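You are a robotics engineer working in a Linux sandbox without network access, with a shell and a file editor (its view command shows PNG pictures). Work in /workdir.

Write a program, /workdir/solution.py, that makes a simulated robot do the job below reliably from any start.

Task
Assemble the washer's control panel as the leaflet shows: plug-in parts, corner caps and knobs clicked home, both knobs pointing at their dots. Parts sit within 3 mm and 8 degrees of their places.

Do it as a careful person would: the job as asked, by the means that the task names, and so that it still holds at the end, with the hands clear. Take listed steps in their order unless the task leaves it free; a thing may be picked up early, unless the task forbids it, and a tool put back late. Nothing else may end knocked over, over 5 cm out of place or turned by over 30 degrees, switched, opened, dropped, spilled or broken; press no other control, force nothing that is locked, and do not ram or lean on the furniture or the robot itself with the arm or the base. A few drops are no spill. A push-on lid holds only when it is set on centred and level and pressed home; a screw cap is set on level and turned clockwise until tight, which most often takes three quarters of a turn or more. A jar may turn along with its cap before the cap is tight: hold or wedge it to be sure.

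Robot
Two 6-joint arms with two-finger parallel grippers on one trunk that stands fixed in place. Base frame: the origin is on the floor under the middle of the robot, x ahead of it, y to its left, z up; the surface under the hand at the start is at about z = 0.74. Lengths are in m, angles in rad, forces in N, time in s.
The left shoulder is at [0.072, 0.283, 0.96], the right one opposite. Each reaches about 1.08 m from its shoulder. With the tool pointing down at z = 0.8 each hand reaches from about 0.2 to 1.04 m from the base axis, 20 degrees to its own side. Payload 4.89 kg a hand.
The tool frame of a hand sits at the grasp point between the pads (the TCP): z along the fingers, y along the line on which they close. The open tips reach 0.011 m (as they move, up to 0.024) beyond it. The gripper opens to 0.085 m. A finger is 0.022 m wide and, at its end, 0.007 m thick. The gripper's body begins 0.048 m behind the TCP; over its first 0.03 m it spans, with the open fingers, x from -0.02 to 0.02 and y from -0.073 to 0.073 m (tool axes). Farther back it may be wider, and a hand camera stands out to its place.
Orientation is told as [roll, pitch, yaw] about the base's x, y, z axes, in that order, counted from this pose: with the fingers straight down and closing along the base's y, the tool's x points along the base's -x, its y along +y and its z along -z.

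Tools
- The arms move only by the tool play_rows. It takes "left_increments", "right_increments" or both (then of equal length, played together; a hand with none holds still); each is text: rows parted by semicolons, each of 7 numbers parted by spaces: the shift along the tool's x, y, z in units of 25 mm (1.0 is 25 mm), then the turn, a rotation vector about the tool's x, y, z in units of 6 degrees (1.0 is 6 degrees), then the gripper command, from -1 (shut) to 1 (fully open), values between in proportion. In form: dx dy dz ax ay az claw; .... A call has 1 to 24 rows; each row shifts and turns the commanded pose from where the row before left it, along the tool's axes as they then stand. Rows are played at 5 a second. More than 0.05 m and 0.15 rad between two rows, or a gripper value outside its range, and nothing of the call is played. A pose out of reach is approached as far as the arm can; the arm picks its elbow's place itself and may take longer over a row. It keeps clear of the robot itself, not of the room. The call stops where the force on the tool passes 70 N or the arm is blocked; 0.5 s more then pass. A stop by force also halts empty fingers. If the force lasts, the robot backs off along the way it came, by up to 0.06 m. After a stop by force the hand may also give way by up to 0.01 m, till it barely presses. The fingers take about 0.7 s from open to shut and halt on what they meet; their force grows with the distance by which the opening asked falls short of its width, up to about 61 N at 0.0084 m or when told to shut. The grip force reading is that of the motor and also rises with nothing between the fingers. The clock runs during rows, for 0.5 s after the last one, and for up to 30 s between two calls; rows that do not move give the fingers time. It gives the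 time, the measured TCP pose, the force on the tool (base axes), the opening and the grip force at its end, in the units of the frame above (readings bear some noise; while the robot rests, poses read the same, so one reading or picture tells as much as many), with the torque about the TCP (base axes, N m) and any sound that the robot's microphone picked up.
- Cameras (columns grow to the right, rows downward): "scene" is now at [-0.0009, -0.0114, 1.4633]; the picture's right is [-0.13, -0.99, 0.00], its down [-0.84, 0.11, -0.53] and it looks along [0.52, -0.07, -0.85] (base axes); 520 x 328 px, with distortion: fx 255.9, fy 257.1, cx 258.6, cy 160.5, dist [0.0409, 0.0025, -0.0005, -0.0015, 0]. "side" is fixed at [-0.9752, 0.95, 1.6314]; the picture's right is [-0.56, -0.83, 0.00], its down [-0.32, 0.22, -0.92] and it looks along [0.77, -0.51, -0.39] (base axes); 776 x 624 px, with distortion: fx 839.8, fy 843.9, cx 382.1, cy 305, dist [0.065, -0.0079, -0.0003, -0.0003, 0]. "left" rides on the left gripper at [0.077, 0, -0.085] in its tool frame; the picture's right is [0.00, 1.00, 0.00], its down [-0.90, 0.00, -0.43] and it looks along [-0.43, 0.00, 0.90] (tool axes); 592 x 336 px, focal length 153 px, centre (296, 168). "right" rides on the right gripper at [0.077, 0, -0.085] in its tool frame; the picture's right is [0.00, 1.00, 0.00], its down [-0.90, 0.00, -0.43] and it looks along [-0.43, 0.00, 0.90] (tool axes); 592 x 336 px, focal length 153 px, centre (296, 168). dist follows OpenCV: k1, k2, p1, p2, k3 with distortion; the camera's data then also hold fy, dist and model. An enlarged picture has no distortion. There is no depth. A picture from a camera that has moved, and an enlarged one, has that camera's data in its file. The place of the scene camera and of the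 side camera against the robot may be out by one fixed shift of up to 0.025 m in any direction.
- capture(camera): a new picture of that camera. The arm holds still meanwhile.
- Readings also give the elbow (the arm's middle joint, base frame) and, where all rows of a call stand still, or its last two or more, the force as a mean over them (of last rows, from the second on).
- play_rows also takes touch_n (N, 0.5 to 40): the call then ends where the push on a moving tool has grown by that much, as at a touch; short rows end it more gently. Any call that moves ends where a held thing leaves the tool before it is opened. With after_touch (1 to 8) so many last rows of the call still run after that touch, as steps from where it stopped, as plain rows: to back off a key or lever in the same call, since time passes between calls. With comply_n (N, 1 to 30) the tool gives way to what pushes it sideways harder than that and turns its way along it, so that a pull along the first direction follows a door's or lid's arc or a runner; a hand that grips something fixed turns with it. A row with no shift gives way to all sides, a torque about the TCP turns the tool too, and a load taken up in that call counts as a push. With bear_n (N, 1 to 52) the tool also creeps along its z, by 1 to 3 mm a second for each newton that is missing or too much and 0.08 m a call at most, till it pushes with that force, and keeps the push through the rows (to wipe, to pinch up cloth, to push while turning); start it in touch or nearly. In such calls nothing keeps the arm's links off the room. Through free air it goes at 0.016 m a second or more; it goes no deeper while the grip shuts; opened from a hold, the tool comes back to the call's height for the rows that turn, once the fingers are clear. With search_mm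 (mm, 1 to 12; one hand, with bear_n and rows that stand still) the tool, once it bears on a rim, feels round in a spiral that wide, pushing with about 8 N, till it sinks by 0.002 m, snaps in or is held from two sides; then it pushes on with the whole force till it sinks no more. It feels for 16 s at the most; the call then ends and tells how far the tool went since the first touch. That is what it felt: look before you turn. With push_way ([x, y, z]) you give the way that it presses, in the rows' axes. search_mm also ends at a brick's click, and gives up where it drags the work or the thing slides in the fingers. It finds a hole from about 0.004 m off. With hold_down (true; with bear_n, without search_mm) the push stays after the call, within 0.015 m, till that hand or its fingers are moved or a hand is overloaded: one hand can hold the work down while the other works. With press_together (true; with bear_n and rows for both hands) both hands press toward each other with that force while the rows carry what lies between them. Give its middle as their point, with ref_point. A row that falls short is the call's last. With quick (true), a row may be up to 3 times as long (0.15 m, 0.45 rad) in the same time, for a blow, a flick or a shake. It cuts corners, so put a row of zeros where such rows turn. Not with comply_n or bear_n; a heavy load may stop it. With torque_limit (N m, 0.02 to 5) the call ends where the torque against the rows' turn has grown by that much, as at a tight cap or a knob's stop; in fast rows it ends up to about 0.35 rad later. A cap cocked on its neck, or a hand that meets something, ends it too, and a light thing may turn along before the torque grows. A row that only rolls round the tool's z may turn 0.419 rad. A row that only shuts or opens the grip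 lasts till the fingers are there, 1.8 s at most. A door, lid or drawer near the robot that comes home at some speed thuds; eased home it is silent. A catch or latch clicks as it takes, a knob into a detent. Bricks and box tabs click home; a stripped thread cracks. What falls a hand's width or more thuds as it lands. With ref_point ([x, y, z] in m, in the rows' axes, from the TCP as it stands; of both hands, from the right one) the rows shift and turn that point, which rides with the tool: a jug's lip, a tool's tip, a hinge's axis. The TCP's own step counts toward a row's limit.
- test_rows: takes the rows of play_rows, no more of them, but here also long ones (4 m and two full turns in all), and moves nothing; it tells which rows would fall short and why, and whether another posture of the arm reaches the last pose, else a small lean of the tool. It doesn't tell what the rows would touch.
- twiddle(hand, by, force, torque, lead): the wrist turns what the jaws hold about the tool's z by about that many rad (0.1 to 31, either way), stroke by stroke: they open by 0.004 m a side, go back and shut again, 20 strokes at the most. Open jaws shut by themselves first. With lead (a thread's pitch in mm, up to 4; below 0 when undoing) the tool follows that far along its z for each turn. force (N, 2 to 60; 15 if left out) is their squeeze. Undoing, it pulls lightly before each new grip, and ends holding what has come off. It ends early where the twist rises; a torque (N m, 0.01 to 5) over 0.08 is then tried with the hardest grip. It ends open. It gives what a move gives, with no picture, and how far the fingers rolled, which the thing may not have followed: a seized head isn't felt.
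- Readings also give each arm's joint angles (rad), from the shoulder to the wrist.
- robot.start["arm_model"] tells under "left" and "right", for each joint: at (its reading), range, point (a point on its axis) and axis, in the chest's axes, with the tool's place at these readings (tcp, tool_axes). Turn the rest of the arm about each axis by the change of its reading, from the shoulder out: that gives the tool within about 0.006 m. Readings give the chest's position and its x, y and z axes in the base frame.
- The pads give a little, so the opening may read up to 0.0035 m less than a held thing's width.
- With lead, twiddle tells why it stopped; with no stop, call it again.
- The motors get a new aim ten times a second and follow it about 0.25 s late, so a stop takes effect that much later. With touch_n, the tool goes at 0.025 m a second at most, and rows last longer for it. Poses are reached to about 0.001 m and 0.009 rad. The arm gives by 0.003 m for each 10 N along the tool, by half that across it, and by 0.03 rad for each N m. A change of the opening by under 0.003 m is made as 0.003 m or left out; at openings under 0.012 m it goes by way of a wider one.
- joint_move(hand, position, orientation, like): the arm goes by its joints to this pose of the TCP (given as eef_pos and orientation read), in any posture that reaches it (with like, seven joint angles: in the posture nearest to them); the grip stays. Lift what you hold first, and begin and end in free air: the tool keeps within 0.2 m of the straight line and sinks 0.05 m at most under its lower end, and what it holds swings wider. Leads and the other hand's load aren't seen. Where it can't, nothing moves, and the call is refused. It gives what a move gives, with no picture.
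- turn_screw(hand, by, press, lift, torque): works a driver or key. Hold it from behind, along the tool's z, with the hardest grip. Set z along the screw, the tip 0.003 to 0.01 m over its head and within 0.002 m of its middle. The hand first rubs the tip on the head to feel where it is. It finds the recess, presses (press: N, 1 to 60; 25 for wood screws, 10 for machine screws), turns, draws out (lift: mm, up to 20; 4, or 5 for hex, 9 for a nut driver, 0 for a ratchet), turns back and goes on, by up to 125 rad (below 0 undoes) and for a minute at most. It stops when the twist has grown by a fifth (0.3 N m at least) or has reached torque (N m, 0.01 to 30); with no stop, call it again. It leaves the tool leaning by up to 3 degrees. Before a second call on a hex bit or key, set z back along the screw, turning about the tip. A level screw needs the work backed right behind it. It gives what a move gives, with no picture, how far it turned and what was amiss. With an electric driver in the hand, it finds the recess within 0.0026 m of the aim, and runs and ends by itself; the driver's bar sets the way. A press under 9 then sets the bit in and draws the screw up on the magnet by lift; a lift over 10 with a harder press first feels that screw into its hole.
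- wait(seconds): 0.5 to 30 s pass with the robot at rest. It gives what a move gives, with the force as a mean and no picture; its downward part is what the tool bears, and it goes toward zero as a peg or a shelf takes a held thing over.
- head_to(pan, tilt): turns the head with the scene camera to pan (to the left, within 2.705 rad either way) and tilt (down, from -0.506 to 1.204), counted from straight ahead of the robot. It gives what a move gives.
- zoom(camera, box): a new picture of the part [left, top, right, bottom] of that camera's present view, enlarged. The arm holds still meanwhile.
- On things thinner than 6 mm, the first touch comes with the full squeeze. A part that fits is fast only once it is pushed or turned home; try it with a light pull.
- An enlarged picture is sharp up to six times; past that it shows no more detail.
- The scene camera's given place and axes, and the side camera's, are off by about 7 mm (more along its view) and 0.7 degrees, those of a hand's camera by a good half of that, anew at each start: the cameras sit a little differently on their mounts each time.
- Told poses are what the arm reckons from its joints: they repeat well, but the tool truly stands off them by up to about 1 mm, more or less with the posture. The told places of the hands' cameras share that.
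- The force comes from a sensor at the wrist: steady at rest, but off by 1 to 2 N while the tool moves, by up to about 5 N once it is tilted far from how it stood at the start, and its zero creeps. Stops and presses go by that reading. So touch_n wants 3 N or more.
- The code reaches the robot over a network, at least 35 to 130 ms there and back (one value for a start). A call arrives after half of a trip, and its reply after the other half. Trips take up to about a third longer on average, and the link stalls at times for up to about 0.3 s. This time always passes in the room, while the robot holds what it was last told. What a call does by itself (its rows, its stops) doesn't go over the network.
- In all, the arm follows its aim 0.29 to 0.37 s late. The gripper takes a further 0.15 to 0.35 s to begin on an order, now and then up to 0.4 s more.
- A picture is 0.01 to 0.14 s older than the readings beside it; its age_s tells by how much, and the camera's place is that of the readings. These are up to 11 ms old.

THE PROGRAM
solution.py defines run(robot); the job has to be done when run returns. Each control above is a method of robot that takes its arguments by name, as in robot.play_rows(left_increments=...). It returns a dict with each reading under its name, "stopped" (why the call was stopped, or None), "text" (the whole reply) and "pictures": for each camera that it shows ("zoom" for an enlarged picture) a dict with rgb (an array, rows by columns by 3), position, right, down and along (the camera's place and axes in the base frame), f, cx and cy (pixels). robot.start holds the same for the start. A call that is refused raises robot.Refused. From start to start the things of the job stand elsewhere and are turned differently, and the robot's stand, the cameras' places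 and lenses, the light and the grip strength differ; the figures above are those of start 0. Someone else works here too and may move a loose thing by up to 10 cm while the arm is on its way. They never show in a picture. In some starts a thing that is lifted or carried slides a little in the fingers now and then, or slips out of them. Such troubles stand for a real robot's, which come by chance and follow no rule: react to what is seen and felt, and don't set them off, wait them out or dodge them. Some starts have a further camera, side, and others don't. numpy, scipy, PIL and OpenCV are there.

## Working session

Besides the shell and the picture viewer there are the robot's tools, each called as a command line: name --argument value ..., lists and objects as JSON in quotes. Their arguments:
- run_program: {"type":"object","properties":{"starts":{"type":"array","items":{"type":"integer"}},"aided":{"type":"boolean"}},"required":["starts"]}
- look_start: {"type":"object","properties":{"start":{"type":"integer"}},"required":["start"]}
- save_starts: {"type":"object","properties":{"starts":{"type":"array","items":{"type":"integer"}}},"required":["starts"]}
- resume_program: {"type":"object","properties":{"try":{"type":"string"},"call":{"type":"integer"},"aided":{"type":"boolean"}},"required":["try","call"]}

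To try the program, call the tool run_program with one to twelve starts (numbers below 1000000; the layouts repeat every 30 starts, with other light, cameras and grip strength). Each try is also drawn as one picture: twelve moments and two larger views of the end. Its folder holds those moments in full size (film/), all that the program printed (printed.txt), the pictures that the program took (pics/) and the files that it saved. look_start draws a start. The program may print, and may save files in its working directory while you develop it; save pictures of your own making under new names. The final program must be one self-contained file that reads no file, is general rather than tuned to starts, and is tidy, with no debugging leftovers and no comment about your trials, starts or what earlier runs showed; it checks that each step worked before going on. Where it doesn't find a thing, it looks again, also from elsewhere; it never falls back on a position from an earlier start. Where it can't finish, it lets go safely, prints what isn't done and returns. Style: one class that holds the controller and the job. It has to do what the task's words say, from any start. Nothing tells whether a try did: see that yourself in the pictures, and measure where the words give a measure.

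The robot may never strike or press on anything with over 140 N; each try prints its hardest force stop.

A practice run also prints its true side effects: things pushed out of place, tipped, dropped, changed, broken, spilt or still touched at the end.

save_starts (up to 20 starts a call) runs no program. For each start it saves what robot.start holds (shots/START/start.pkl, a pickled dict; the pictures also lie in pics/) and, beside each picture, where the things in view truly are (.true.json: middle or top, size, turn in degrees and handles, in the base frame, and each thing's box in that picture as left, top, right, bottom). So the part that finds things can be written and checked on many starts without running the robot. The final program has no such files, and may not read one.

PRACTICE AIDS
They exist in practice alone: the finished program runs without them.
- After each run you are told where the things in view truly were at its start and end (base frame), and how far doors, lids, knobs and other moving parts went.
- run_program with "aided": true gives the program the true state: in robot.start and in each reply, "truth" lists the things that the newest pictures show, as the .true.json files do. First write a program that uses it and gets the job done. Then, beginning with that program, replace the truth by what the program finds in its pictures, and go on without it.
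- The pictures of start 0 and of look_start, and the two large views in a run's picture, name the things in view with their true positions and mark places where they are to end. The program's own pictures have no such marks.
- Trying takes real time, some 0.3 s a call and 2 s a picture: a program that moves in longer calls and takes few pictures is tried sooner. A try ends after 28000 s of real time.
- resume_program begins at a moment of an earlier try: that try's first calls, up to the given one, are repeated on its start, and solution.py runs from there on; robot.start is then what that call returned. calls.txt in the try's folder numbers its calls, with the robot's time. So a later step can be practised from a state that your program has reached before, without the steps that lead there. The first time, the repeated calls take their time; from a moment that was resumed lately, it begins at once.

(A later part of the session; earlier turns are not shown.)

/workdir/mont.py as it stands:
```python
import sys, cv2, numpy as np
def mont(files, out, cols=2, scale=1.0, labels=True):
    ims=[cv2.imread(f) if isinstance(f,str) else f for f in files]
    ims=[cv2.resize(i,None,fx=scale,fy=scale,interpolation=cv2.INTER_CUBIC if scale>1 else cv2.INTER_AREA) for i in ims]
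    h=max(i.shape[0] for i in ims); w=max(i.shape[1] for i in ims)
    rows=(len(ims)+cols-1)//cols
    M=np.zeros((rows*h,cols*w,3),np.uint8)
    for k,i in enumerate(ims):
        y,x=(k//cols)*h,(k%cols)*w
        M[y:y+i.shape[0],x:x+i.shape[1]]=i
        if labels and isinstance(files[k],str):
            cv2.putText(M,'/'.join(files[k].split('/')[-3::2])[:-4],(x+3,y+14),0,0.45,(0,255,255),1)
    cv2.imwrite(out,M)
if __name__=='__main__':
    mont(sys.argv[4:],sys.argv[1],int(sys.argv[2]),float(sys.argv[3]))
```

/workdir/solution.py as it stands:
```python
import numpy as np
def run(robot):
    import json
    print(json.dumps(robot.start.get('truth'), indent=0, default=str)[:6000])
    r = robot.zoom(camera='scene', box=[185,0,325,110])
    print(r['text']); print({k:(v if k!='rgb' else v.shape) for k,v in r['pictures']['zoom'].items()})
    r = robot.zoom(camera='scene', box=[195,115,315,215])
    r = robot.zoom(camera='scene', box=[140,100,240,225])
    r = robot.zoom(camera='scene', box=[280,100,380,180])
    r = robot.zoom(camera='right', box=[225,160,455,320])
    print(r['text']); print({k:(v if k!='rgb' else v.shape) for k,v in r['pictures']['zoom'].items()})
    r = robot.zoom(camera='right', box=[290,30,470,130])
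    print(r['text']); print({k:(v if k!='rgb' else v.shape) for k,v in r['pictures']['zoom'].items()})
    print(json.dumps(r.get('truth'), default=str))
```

View /workdir/v/a.png

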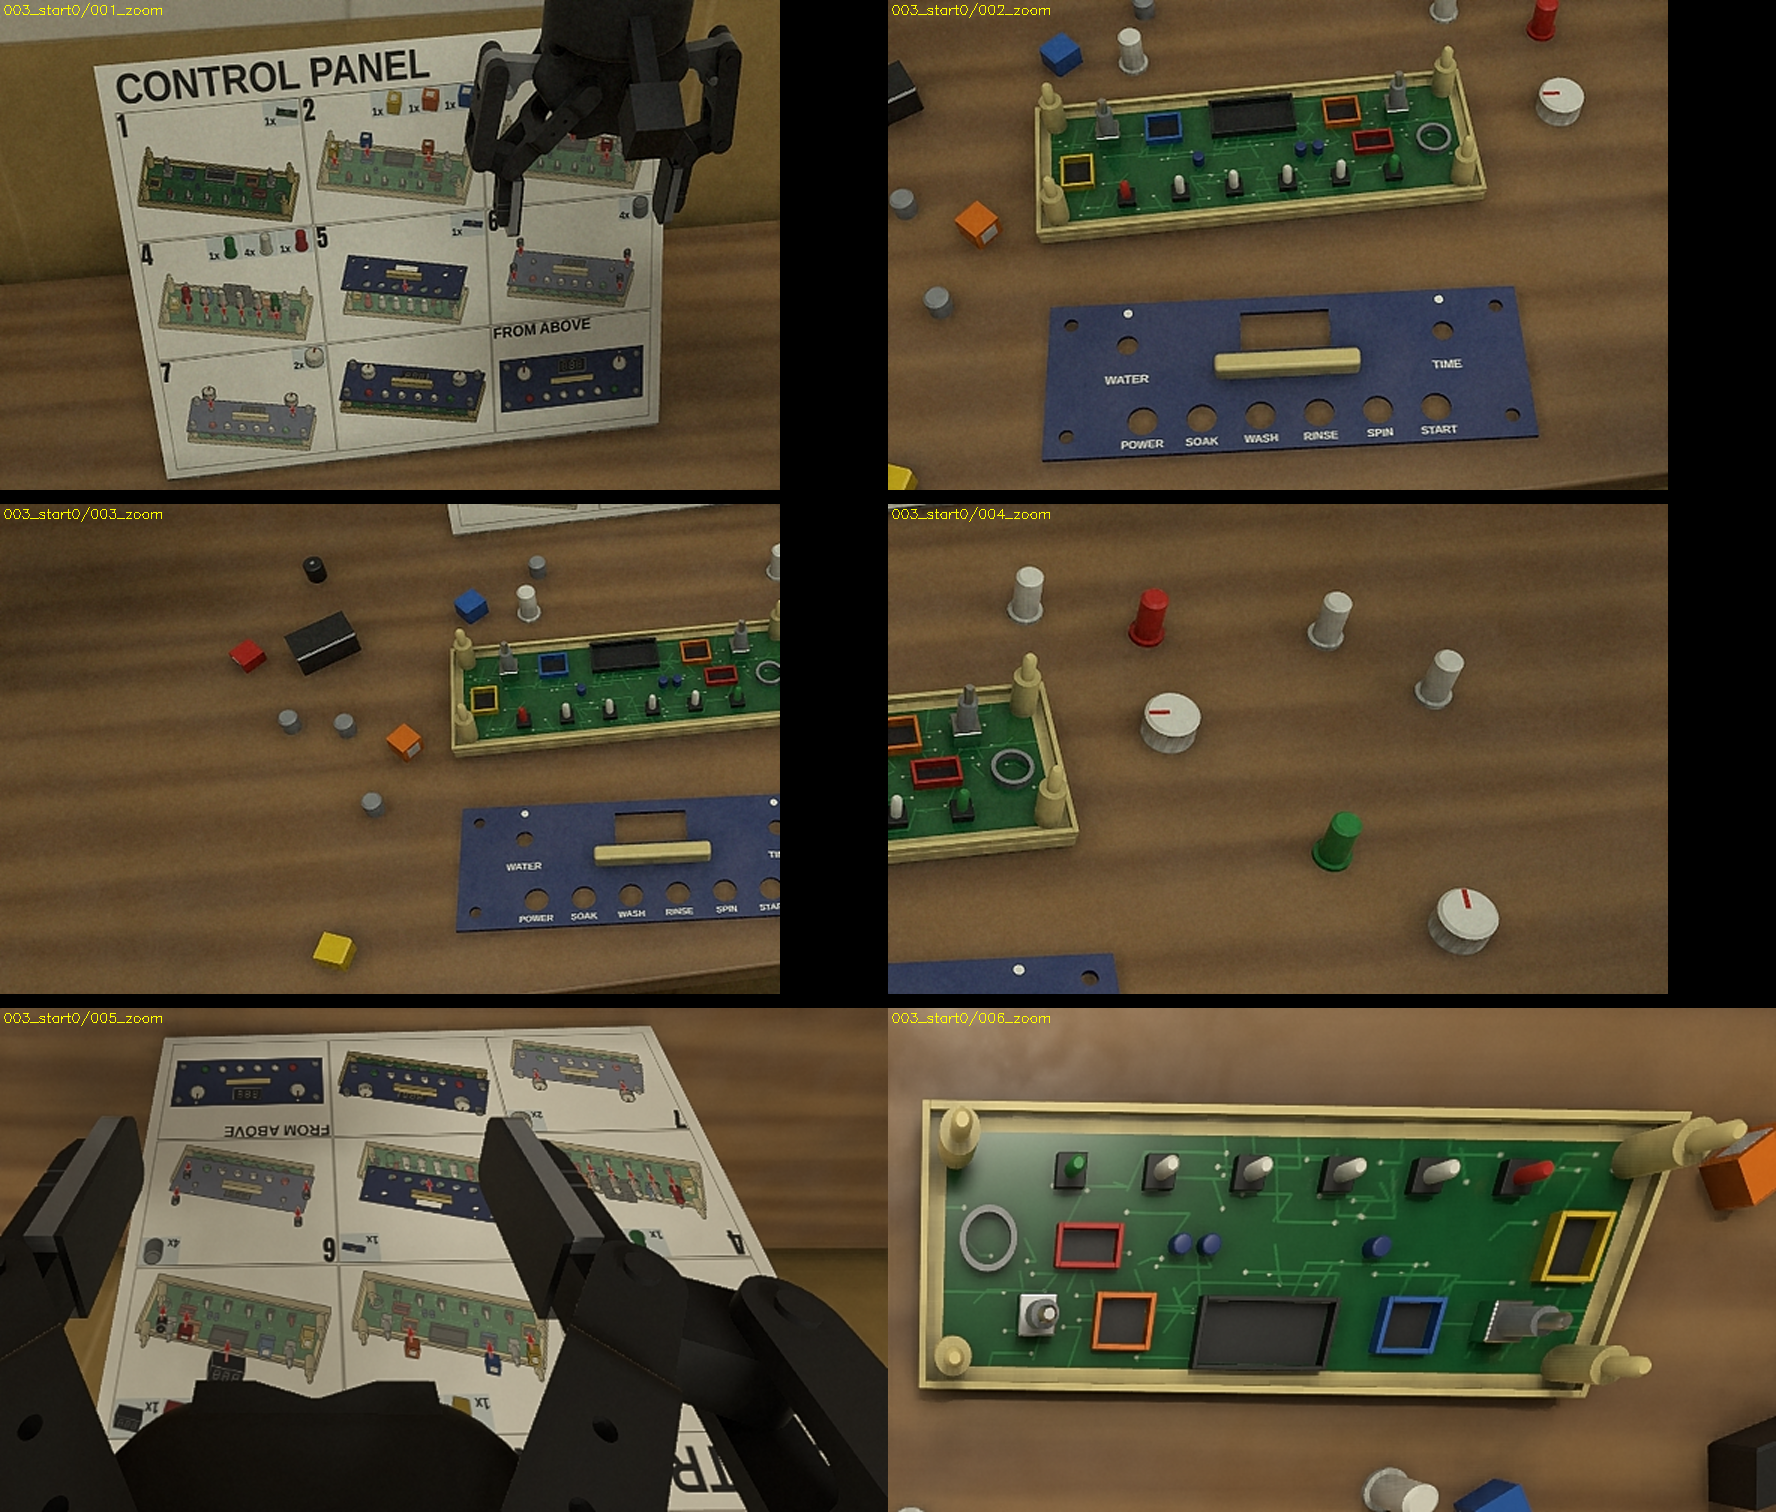

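```bash
cd /workdir; python3 mont.py v/a.png 4 1.0 $(for i in $(seq 0 15); do echo shots/$i/pics/000_scene.png; done);  python3 mont.py v/b.png 4 1.0 $(for i in $(seq 16 29); do echo shots/$i/pics/000_scene.png; done)
python3 - <<'EOF'
import json,glob,collections,pickle
for s in range(30):
    th={}
    for f in glob.glob(f'/workdir/shots/{s}/pics/*.true.json'):
        for t in json.load(open(f))['things']:
            th[(t['name'],tuple(t['centre']))]=t
    print(s, [t['foot_top_z'][0] for t in th.values()][0], ' '.join(f"{t['name'].split()[0][:4]}:{t['tilt']}({t['centre'][0]:.2f},{t['centre'][1]:.2f})" for t in th.values() if 'button' not in t['name'] and 'cap' not in t['name'] or t['tilt']!=0))
EOF
```

```text
0 0.74 cont:0(0.50,-0.04) pane:0(0.34,-0.04) moto:90(0.61,0.09) pump:90(0.47,0.14) valv:90(0.29,0.20) fuse:90(0.58,0.28) disp:90(0.58,0.22) roun:0(0.67,0.23)
1 0.74 cont:0(0.59,0.07) pane:0(0.37,0.10) moto:90(0.35,0.53) pump:90(0.64,0.44) valv:90(0.61,0.28) fuse:90(0.49,0.51) disp:90(0.46,0.37) roun:0(0.45,0.28)
2 0.74 cont:0(0.48,-0.13) pane:0(0.30,-0.11) moto:90(0.63,-0.06) pump:90(0.29,0.22) valv:90(0.58,0.10) fuse:90(0.37,0.28) disp:90(0.51,0.13) roun:0(0.65,0.20)
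3 0.74 cont:0(0.57,0.00) pane:0(0.42,0.03) moto:90(0.74,0.35) pump:90(0.68,-0.04) valv:90(0.57,0.39) fuse:90(0.53,0.32) disp:90(0.56,0.25) roun:0(0.54,0.18)
4 0.74 cont:0(0.46,-0.08) pane:0(0.29,-0.14) moto:90(0.52,0.19) pump:90(0.58,0.09) valv:90(0.52,0.10) fuse:90(0.60,-0.01) disp:90(0.67,0.29) roun:0(0.27,0.28)
5 0.74 cont:0(0.48,0.03) pane:0(0.32,0.00) moto:90(0.51,0.48) pump:90(0.48,0.23) valv:90(0.59,0.39) fuse:90(0.62,0.34) disp:90(0.42,0.41) roun:0(0.65,0.40)
6 0.74 cont:0(0.58,-0.10) pane:0(0.45,-0.09) moto:90(0.69,0.04) pump:90(0.56,0.23) valv:90(0.62,0.13) fuse:90(0.71,0.27) disp:90(0.44,0.25) roun:0(0.73,0.19)
7 0.74 cont:0(0.55,0.01) pane:0(0.34,-0.10) moto:90(0.30,0.12) pump:90(0.35,0.10) valv:90(0.67,0.27) fuse:90(0.43,0.33) disp:90(0.56,0.30) roun:0(0.33,0.26)
8 0.74 cont:0(0.54,-0.11) pane:0(0.38,-0.12) moto:90(0.62,0.12) pump:90(0.62,0.17) valv:90(0.40,0.15) fuse:90(0.65,-0.07) disp:90(0.43,0.22) roun:0(0.66,-0.13)
9 0.74 cont:0(0.56,-0.03) pane:0(0.35,0.01) moto:90(0.48,0.27) pump:90(0.56,0.18) valv:90(0.35,0.20) fuse:90(0.79,0.31) disp:90(0.67,0.29) roun:0(0.34,0.31)
10 0.74 cont:0(0.45,-0.06) pane:0(0.29,-0.05) moto:90(0.35,0.22) pump:90(0.57,-0.06) valv:90(0.54,0.22) fuse:90(0.57,0.00) disp:90(0.40,0.34) roun:0(0.59,0.11)
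11 0.74 cont:0(0.67,-0.10) pane:0(0.51,-0.08) moto:90(0.72,0.21) pump:90(0.79,0.24) valv:90(0.57,0.32) fuse:90(0.67,0.29) disp:90(0.65,0.37)
12 0.74 cont:0(0.55,-0.06) pane:0(0.40,-0.03) moto:90(0.52,0.23) pump:90(0.40,0.18) valv:90(0.56,0.18) fuse:90(0.50,0.16) disp:90(0.69,0.09) roun:0(0.64,-0.04)
13 0.74 cont:0(0.46,0.06) pane:0(0.32,0.06) moto:90(0.61,0.06) pump:90(0.50,0.28) valv:90(0.55,0.12) fuse:90(0.34,0.29) disp:90(0.36,0.44) roun:0(0.57,0.45)
14 0.74 cont:0(0.50,0.09) pane:0(0.29,0.10) moto:90(0.56,0.36) pump:90(0.60,0.28) valv:90(0.37,0.38) fuse:90(0.33,0.42) disp:90(0.43,0.54) roun:0(0.45,0.36)
15 0.74 cont:0(0.59,0.02) pane:0(0.41,0.00) moto:90(0.47,0.23) pump:90(0.38,0.32) valv:90(0.37,0.20) fuse:90(0.67,0.23) disp:90(0.66,0.31) roun:0(0.43,0.34)
16 0.74 cont:0(0.51,0.07) pane:0(0.36,0.14) moto:90(0.60,0.12) pump:90(0.59,0.17) valv:90(0.57,0.44) fuse:90(0.25,0.26) disp:90(0.73,0.42) roun:0(0.31,0.45)
17 0.74 cont:0(0.53,0.02) pane:0(0.40,0.04) moto:90(0.49,0.43) pump:90(0.29,0.18) valv:90(0.37,0.36) fuse:90(0.60,0.40) disp:90(0.47,0.37) roun:0(0.55,0.26)
18 0.74 cont:0(0.54,0.08) pane:0(0.38,0.03) moto:90(0.65,0.22) pump:90(0.54,0.31) valv:90(0.38,0.36) fuse:90(0.60,0.30) disp:90(0.65,0.10) roun:0(0.60,0.36)
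19 0.74 cont:0(0.45,0.01) pane:0(0.29,-0.00) moto:90(0.54,0.19) pump:90(0.56,0.34) valv:90(0.35,0.42) fuse:90(0.41,0.25) disp:90(0.33,0.26) roun:0(0.51,0.32)
20 0.74 cont:0(0.48,0.09) pane:0(0.31,0.12) moto:90(0.55,0.54) pump:90(0.28,0.37) valv:90(0.57,0.33) fuse:90(0.36,0.50) disp:90(0.62,0.08) roun:0(0.62,0.32)
21 0.74 cont:0(0.52,-0.05) pane:0(0.34,-0.05) moto:90(0.62,0.10) pump:90(0.54,0.22) valv:90(0.48,0.36) fuse:90(0.46,0.21) disp:90(0.65,0.26) roun:0(0.63,0.17)
22 0.74 cont:0(0.58,0.11) pane:0(0.42,0.10) moto:90(0.54,0.40) pump:90(0.33,0.23) valv:90(0.34,0.30) fuse:90(0.35,0.17) disp:90(0.69,0.07) roun:0(0.47,0.39)
23 0.74 cont:0(0.82,-0.06) pane:0(0.67,-0.07) moto:90(0.66,0.35) pump:90(0.89,0.39) valv:90(0.95,0.01) fuse:90(0.86,0.19) disp:90(0.60,0.21) roun:0(0.97,0.13)
24 0.74 cont:0(0.56,0.02) pane:0(0.39,0.05) moto:90(0.65,0.31) pump:90(0.52,0.35) valv:90(0.53,0.42) fuse:90(0.41,0.34) disp:90(0.58,0.31) roun:0(0.60,0.41)
25 0.74 cont:0(0.52,-0.12) pane:0(0.33,-0.36) moto:90(0.37,0.24) pump:90(0.59,0.16) valv:90(0.52,0.21) fuse:90(0.36,0.15) disp:90(0.46,0.08) roun:0(0.43,-0.14)
26 0.74 cont:0(0.50,-0.01) pane:0(0.37,-0.03) moto:90(0.64,0.07) pump:90(0.60,0.25) valv:90(0.62,0.16) fuse:90(0.36,0.18) disp:90(0.53,0.19) roun:0(0.54,0.33)
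27 0.74 cont:0(0.52,0.02) pane:0(0.30,-0.06) moto:90(0.56,0.26) pump:90(0.48,0.38) valv:90(0.24,0.14) fuse:90(0.34,0.37) disp:90(0.49,0.26) roun:0(0.61,0.33)
28 0.74 cont:0(0.50,-0.06) pane:0(0.34,-0.06) moto:90(0.58,0.13) pump:90(0.63,0.07) valv:90(0.65,0.22) fuse:90(0.65,0.15) disp:90(0.54,0.22) roun:0(0.58,0.05)
29 0.74 cont:0(0.62,-0.02) pane:0(0.42,-0.05) moto:90(0.69,0.38) pump:90(0.44,0.29) valv:90(0.42,0.21) fuse:90(0.62,0.29) disp:90(0.72,-0.07) roun:0(0.70,0.10)
```

View /workdir/v/a.png

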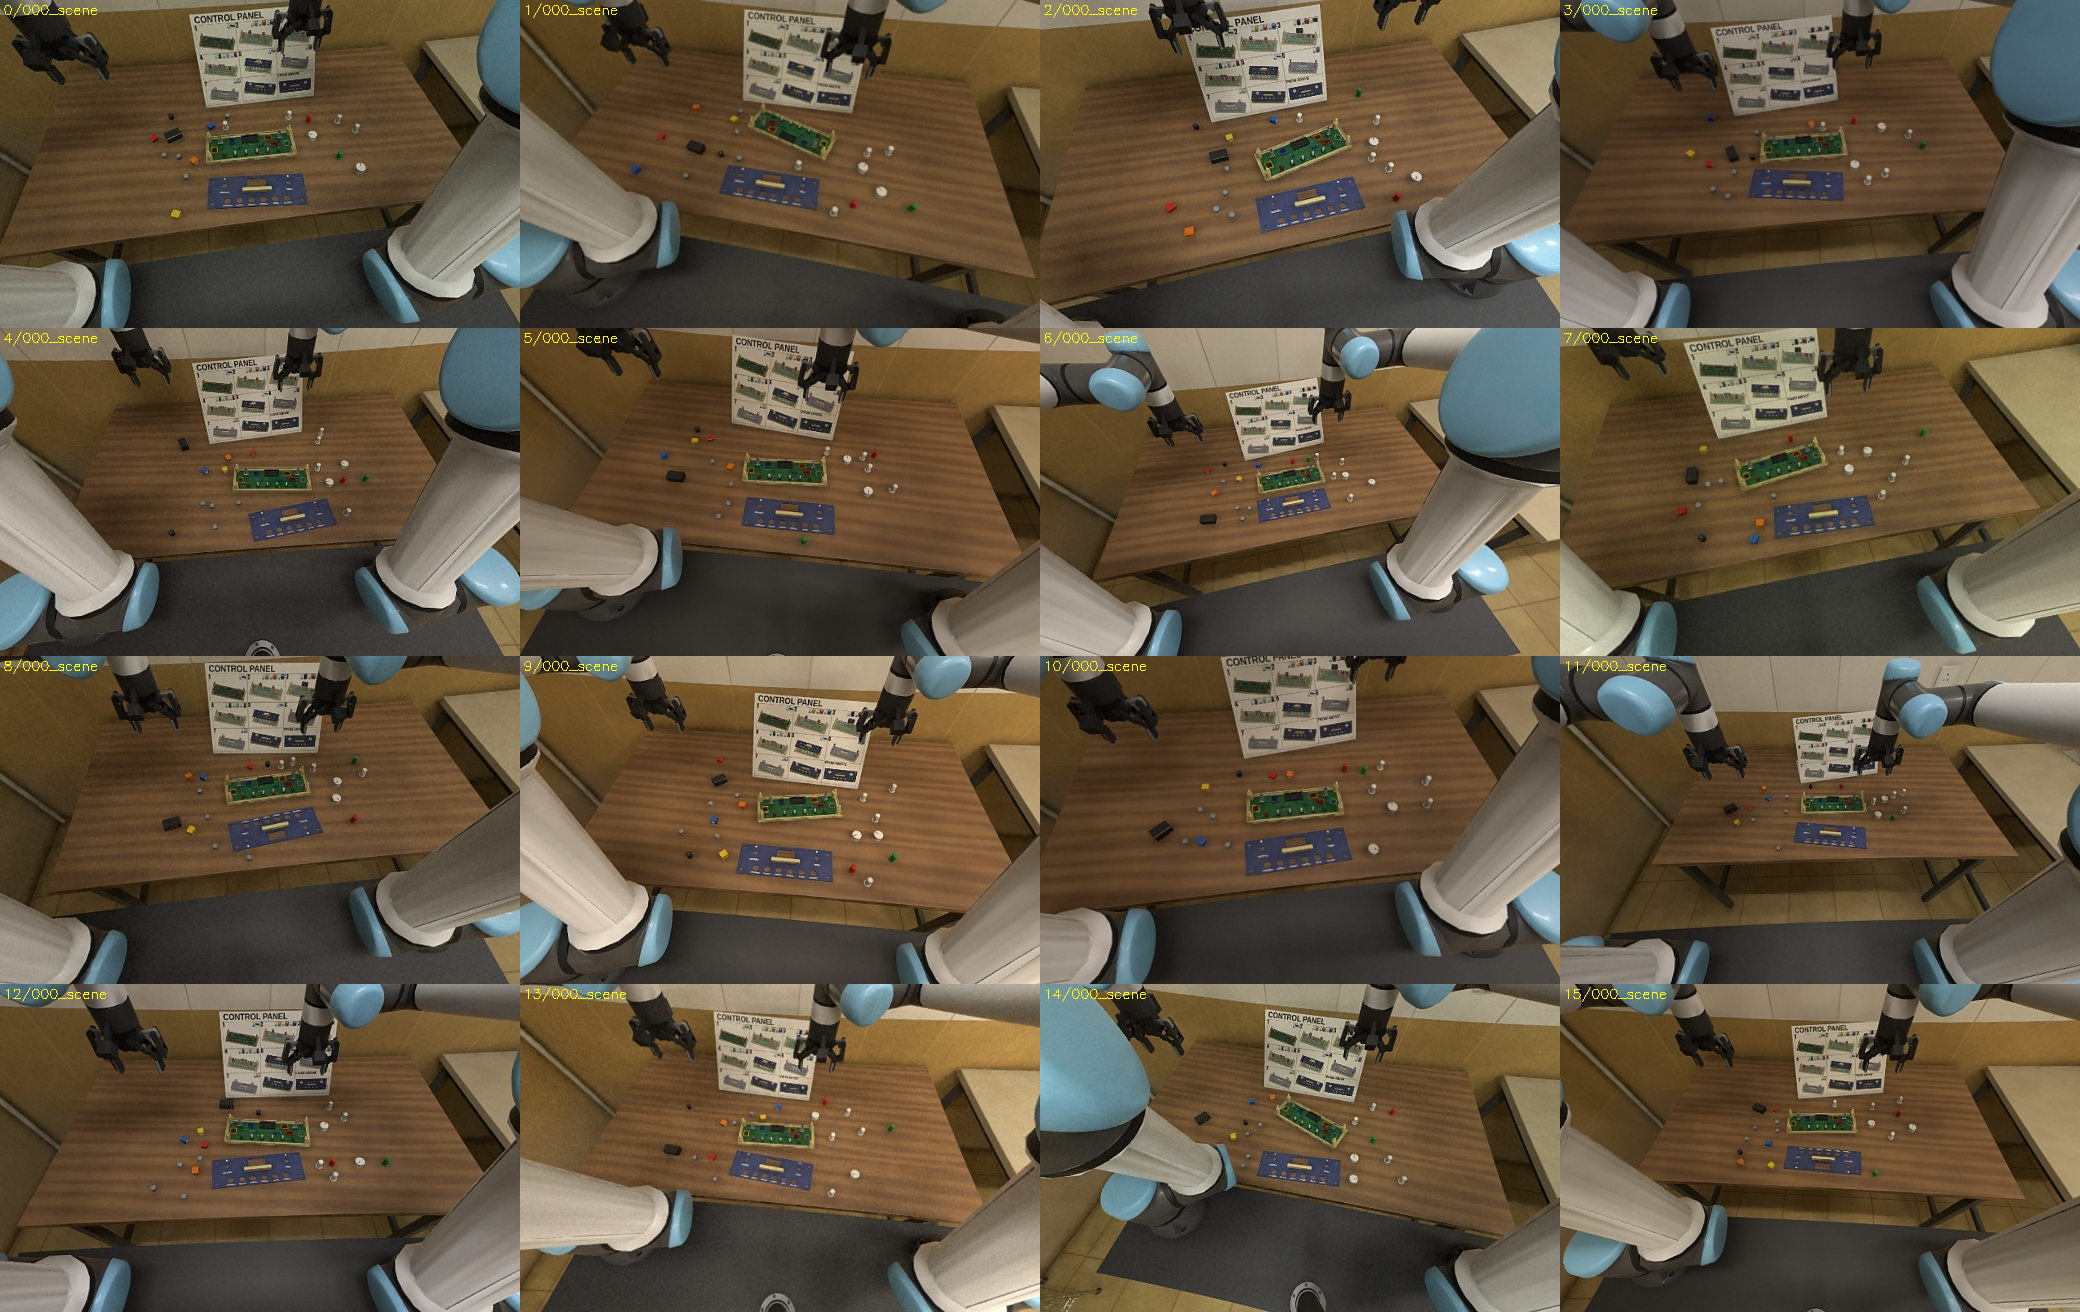

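View /workdir/v/b.png

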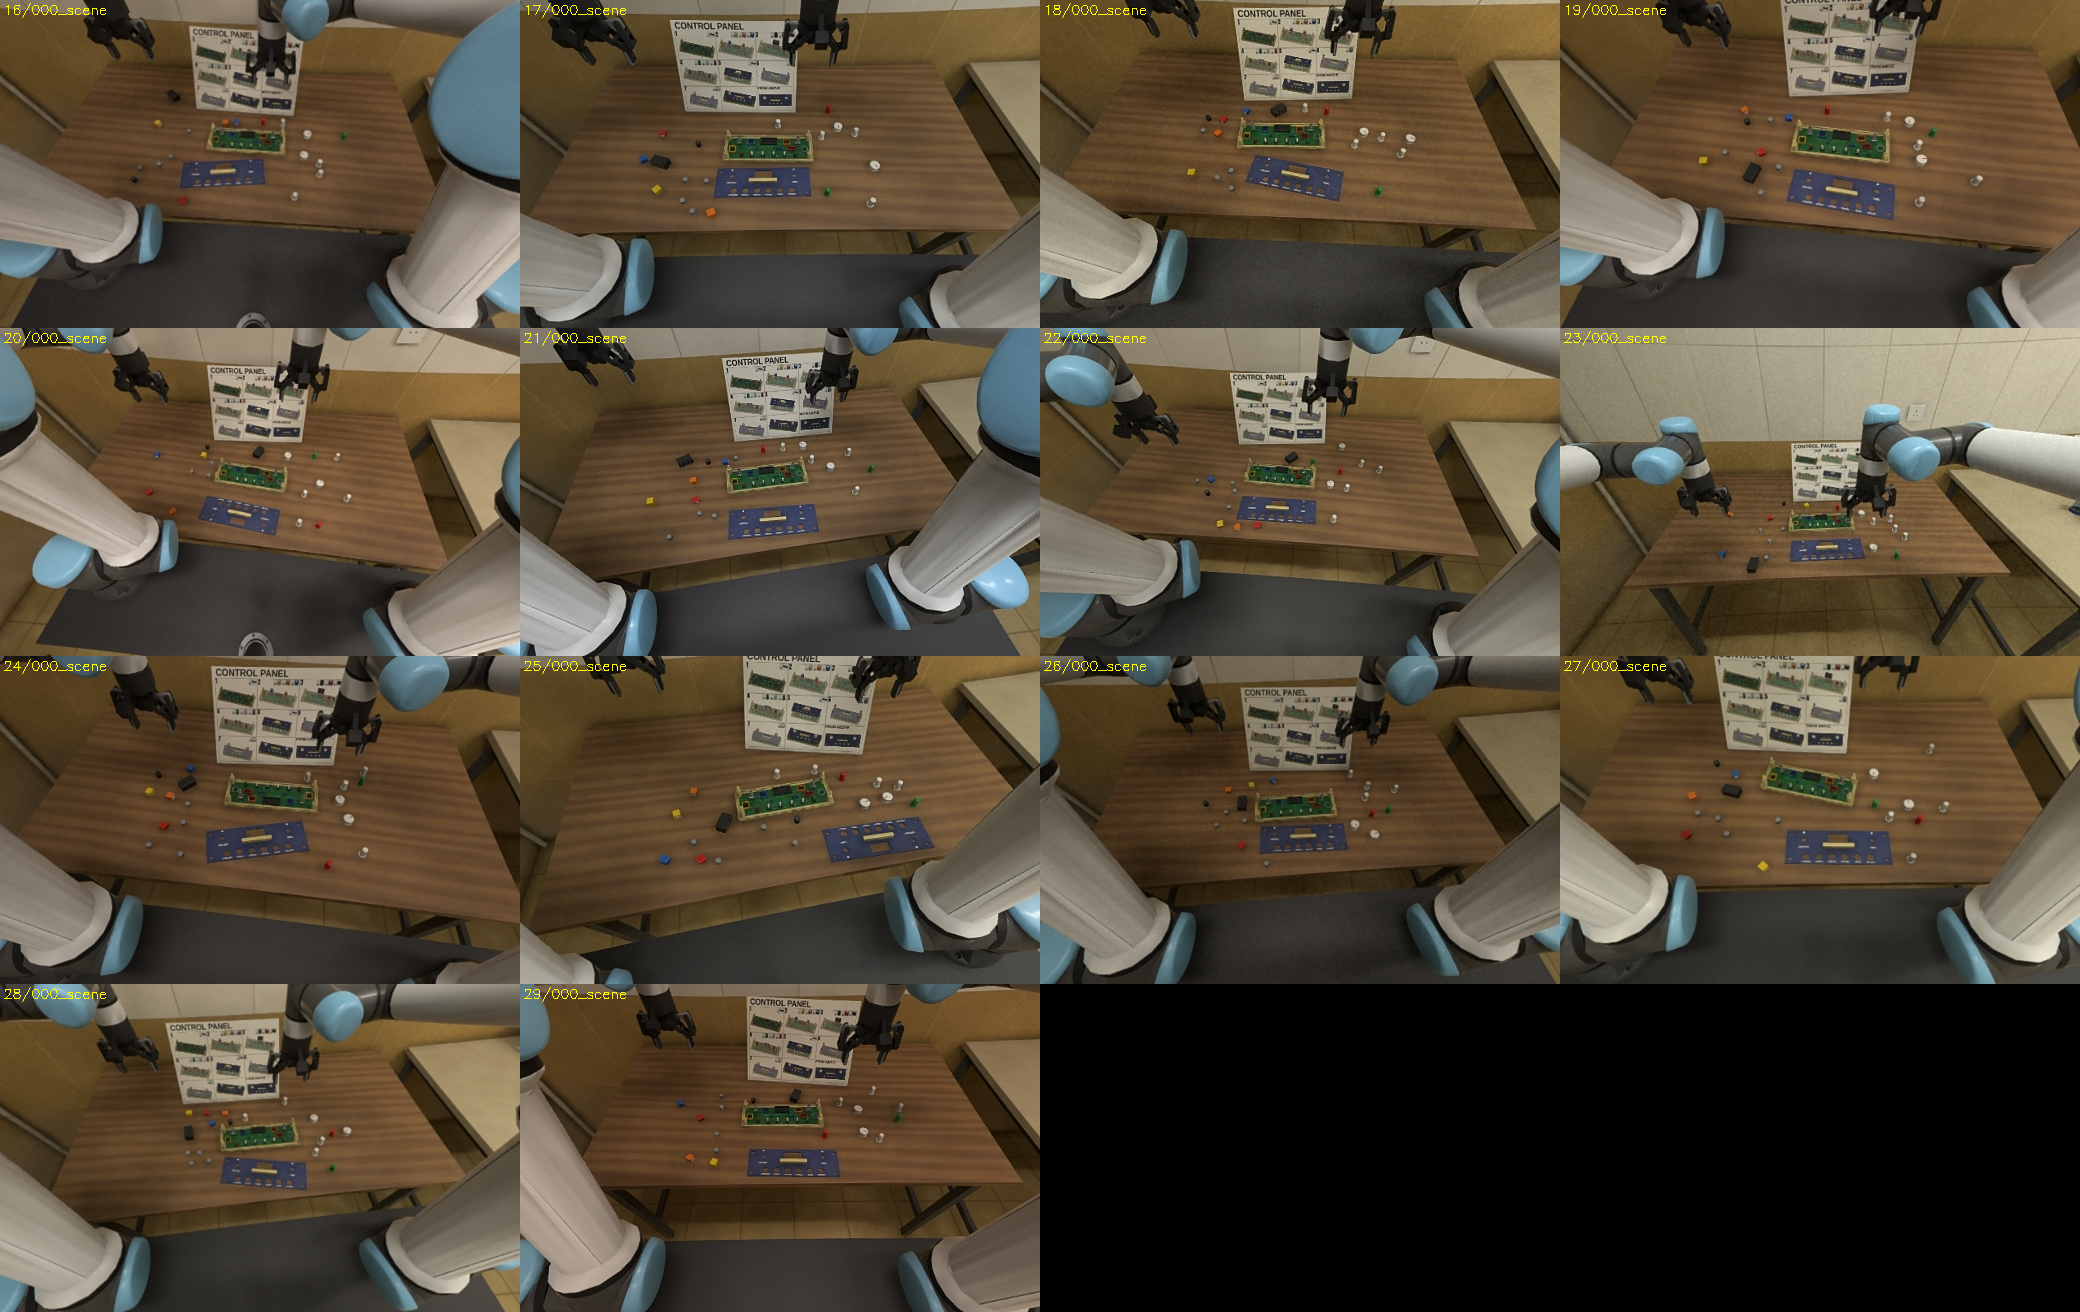

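```bash
cd /workdir; cat > devlib.py <<'EOF'
import numpy as np, json
from scipy.spatial.transform import Rotation as Rot
R0 = np.diag([-1.0, 1.0, -1.0])
CAM_T = np.array([0.077, 0, -0.085])
def rot(axis, a):
    return Rot.from_rotvec(np.eye(3)['xyz'.index(axis)] * a).as_matrix()
def down(yaw=0, pitch=0, roll=0):
    return rot('z', np.radians(yaw)) @ rot('y', np.radians(pitch)) @ rot('x', np.radians(roll)) @ R0
class Dev:
    def __init__(s, robot):
        s.r = robot; s.last = robot.start; s.claw = {'left': 1.0, 'right': 1.0}; s.n = 0
    def pose(s, h):
        return np.array(s.last[h + '_eef_pos'], float), Rot.from_euler('xyz', s.last[h + '_orientation']).as_matrix() @ R0
    def rows(s, p0, Ra, p1, Rb, claw, step=0.04, turn=0.13):
        rv = Rot.from_matrix(Ra.T @ Rb).as_rotvec()
        n = max(1, int(np.ceil(max(np.linalg.norm(p1 - p0) / step, np.linalg.norm(rv) / turn))))
        out = []
        for i in range(n):
            R = Ra @ Rot.from_rotvec(rv * i / n).as_matrix()
            out.append([*(R.T @ (p1 - p0) / n / 0.025), *(rv / n / np.radians(6)), claw])
        return out
    def play(s, h, rows, **kw):
        for i in range(0, len(rows), 24):
            s.last = s.r.play_rows(**{h + '_increments': ';'.join(' '.join('%.5f' % v for v in r) for r in rows[i:i + 24])}, **kw)
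            if s.last['stopped']:
                print('STOP', s.last['stopped']); break
        return s.last
    def go(s, h, p, R=None, claw=None, step=0.04, turn=0.13, **kw):
        p0, Ra = s.pose(h)
        if R is None: R = Ra
        if claw is not None: s.claw[h] = claw
        return s.play(h, s.rows(p0, Ra, np.array(p, float), R, s.claw[h], step, turn), **kw)
    def grip(s, h, claw, n=1):
        s.claw[h] = claw
        return s.play(h, [[0] * 6 + [claw]] * n)
    def zoom_at(s, cam, uv, k=6.0, size=(592, 336)):
        w, h = size[0] / k / 2, size[1] / k / 2
        u = np.clip(uv[0], w, size[0] - w); v = np.clip(uv[1], h, size[1] - h)
        r = s.r.zoom(camera=cam, box=[float(u - w), float(v - h), float(u + w), float(v + h)])
        return r['pictures']['zoom']
    def look(s, h, X, R, dist=0.13, k=4.0, off=0.0, move=True):
        a = np.radians(25.4 + off)
        ray = np.array([-np.sin(a), 0, np.cos(a)])
        if move: s.go(h, np.array(X) - R @ (CAM_T + ray * dist), R)
        return s.zoom_at(h, (296, 168 + 152.8 * np.tan(np.radians(off))), k)
EOF
cat > ex1.py <<'EOF'
def run(robot):
    d = Dev(robot)
    r = d.go('right', [0.45, -0.45, 1.05], down(0))
    print(r['text']); print(r.keys())
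    for u in (222, 258, 295):
        for v in (34, 62, 88):
            p = d.zoom_at('scene', (u, v), 8.0, (520, 328))
    print(p['f'], p['rgb'].shape)
    r = robot.zoom(camera='scene', box=[200, 100, 260, 160]); print(r['text'], r['pictures']['zoom']['rgb'].shape)
    # close-ups
    d.go('left', [0.5, 0.2, 0.95], down(0))
    for X in ([0.61, 0.086, 0.748], [0.471, 0.145, 0.748], [0.582, 0.283, 0.745], [0.582, 0.216, 0.752]):
        for yaw in (-100, 0, 100):
            d.look('left', X, down(yaw), 0.16, 5 if X[2] < 0.75 else 3.5, 12)
            print(d.last['left_eef_pos'], d.last['left_orientation'], d.last['left_joint angles'], d.last['clock'])
    print(robot.test_rows(left_increments='0 0 -2 0 0 0 1; 40 0 0 0 0 0 1'))
    print(robot.capture(camera='left')['text'])
EOF
cat devlib.py ex1.py > solution.py
```

```text
(no output)
```

run_program --starts '[0]'

```text
start 0: the program ran to its end; ended at 49 s after 38 calls; force stops 0; side effects: none; picture: runs/004_start0/film.png
truly, at the start (base frame, m): control board middle [0.504, -0.045, 0.768], turned -91.0 degrees; power button middle [0.594, -0.268, 0.756], turned -103.0 degrees; programme button middle [0.602, 0.034, 0.756], turned -78.0 degrees; programme button middle [0.578, -0.373, 0.756], turned -45.0 degrees; programme button middle [0.62, -0.2, 0.756], turned -17.0 degrees; programme button middle [0.527, -0.422, 0.756], turned 124.0 degrees; start button middle [0.427, -0.331, 0.756], turned -76.0 degrees; panel fascia middle [0.341, -0.045, 0.75], turned -95.0 degrees; motor relay middle [0.61, 0.086, 0.748], turned 37.0 degrees; pump relay middle [0.471, 0.145, 0.748], turned -48.0 degrees; valve relay middle [0.294, 0.195, 0.748], turned -111.0 degrees; fuse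 carrier middle [0.582, 0.283, 0.745], turned -140.0 degrees; display module middle [0.582, 0.216, 0.752], turned 115.0 degrees; round buzzer middle [0.673, 0.228, 0.749], turned -39.0 degrees; corner cap middle [0.651, 0.023, 0.748], turned 37.0 degrees; corner cap middle [0.495, 0.195, 0.748], turned 87.0 degrees
truly, at the end (base frame, m): control board middle [0.491, -0.042, 0.768], turned -85.0 degrees; power button middle [0.594, -0.268, 0.756], turned -103.0 degrees; programme button middle [0.602, 0.034, 0.756], turned -78.0 degrees; programme button middle [0.578, -0.373, 0.756], turned -45.0 degrees; programme button middle [0.62, -0.2, 0.756], turned -17.0 degrees; programme button middle [0.527, -0.422, 0.756], turned 124.0 degrees; start button middle [0.427, -0.331, 0.756], turned -76.0 degrees; panel fascia middle [0.341, -0.045, 0.75], turned -95.0 degrees; motor relay middle [0.61, 0.086, 0.748], turned 37.0 degrees; pump relay middle [0.471, 0.145, 0.748], turned -48.0 degrees; valve relay middle [0.294, 0.195, 0.748], turned -111.0 degrees; fuse carrier middle [0.642, 0.261, 0.745], turned -139.0 degrees; display module middle [0.582, 0.216, 0.752], turned 115.0 degrees; round buzzer middle [0.673, 0.228, 0.749], turned -39.0 degrees; corner cap middle [0.651, 0.023, 0.748], turned 37.0 degrees; corner cap middle [0.495, 0.195, 0.748], turned 87.0 degrees
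ht_torque: [-0.07, -0.01, 0.0]
right_grip_width: 0.0852
right_grasp_force: 0.0
right_joint angles: [-0.429, -0.279, 0.0, 2.047, 1.768, 1.567, -0.428]
right_elbow: [-0.044, -0.3649, 1.3691]
right joints allow a turn about the tool's z of: [3.491, -2.618]
chest position: [-0.0, 0.0001, 0.9601]
chest axes: [[1.0, -0.0001, 0.0], [0.0001, 1.0, 0.0], [0.0, 0.0, 1.0]]
head pan, tilt: [-0.134, 1.018]
dict_keys(['stopped', 'text', 'clock', 'left_eef_pos', 'left_orientation', 'left_contact_force', 'left_torque', 'left_grip_width', 'left_grasp_force', 'left_joint angles', 'left_elbow', 'right_eef_pos', 'right_orientation', 'right_contact_force', 'right_torque', 'right_grip_width', 'right_grasp_force', 'right_joint angles', 'right_elbow', "right joints allow a turn about the tool's z of", 'chest position', 'chest axes', 'head pan, tilt', 'pictures'])
2054.9 (327, 520, 3)
5.50 times; it has an f, cx and cy of its own (327, 520, 3)
[0.6146, 0.1063, 0.7911] [-0.002, -0.007, -1.74] [0.3, 0.611, 0.0, 1.738, 2.347, 1.564, -1.44] 7.9
[0.5894, 0.0858, 0.7899] [0.004, -0.002, 0.003] [0.349, 0.593, 0.0, 1.775, 2.37, 1.574, 0.353] 11.4
[0.6141, 0.066, 0.7895] [0.002, -0.002, 1.742] [0.363, 0.649, 0.0, 1.669, 2.316, 1.571, 2.105] 14.9
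[0.5637, 0.1038, 0.7894] [0.003, 0.004, 2.728] [0.332, 0.541, 0.0, 1.876, 2.419, 1.567, 3.06] 17.4
[0.4524, 0.1445, 0.79] [-0.011, 0.0, 0.005] [0.323, 0.346, 0.0, 2.217, 2.567, 1.56, 0.328] 22.3
[0.474, 0.1244, 0.7896] [0.005, -0.007, 1.744] [0.354, 0.4, 0.0, 2.122, 2.513, 1.574, 2.098] 25.7
[0.52, 0.1989, 0.7896] [0.005, -0.005, 2.878] [0.18, 0.401, 0.0, 2.121, 2.517, 1.567, 3.058] 28.4
[0.5618, 0.283, 0.787] [0.002, -0.002, 0.0] [0.007, 0.422, 0.0, 2.098, 2.524, 1.573, 0.007] 33.7
[0.5856, 0.2626, 0.787] [0.002, -0.007, 1.745] [0.047, 0.469, 0.0, 2.011, 2.478, 1.578, 1.792] 37.2
[0.5859, 0.2529, 0.79] [0.007, 0.002, 3.003] [0.059, 0.468, 0.0, 2.005, 2.473, 1.564, 3.063] 40.1
[0.5612, 0.216, 0.795] [0.002, 0.002, -0.003] [0.138, 0.44, 0.0, 2.032, 2.47, 1.573, 0.134] 45.6
[0.585, 0.1961, 0.7938] [0.002, -0.002, 1.745] [0.166, 0.494, 0.0, 1.943, 2.435, 1.573, 1.911] 49.1
{'stopped': None, 'text': 'left hand would fall short: row 2 (row 2: joint 3 at its end (1 is at the shoulder); short by 0.529 m and 0.0 rad; no clear posture reaches the last pose from here)', 'left hand would fall short': 'row 2 (row 2: joint 3 at its end (1 is at the shoulder); short by 0.529 m and 0.0 rad; no clear posture reaches the last pose from here)', 'pictures': {}}
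taken
```

```bash
cd /workdir; ls runs/004_start0/pics | grep png | tr '\n' ' '; P=runs/004_start0/pics; F=($(ls $P/*zoom.png)); python3 mont.py v/a.png 3 1.25 ${F[0]} ${F[3]} ${F[6]} ${F[1]} ${F[4]} ${F[7]} ${F[2]} ${F[5]} ${F[8]};  python3 mont.py v/b.png 3 1.0 ${F[@]:10}; head -20 runs/004_start0/printed.txt
```

```text
000_left.png 000_right.png 000_scene.png 000_side.png 002_zoom.png 003_zoom.png 004_zoom.png 005_zoom.png 006_zoom.png 007_zoom.png 008_zoom.png 009_zoom.png 010_zoom.png 011_zoom.png 015_zoom.png 017_zoom.png 020_zoom.png 022_zoom.png 025_zoom.png 027_zoom.png 030_zoom.png 033_zoom.png 035_zoom.png 038_zoom.png 041_zoom.png 043_zoom.png 045_left.png clock: 2.3
left_eef_pos: [0.5179, 0.3245, 1.0627]
left_orientation: [0.0, 0.0, -0.002]
left_contact_force: [0.0, -0.1, -0.1]
left_torque: [0.0, 0.0, 0.01]
left_grip_width: 0.0852
left_grasp_force: 0.0
left_joint angles: [-0.086, -0.084, 0.0, 1.857, 1.773, 1.571, -0.086]
left_elbow: [0.0248, 0.4099, 1.3829]
right_eef_pos: [0.4505, -0.4501, 1.0497]
right_orientation: [0.003, -0.002, -0.002]
right_contact_force: [-0.1, 0.4, -0.4]
right_torque: [-0.07, -0.01, 0.0]
right_grip_width: 0.0852
right_grasp_force: 0.0
right_joint angles: [-0.429, -0.279, 0.0, 2.047, 1.768, 1.567, -0.428]
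right_elbow: [-0.044, -0.3649, 1.3691]
right joints allow a turn about the tool's z of: [3.491, -2.618]
chest position: [-0.0, 0.0001, 0.9601]
chest axes: [[1.0, -0.0001, 0.0], [0.0001, 1.0, 0.0], [0.0, 0.0, 1.0]]
```

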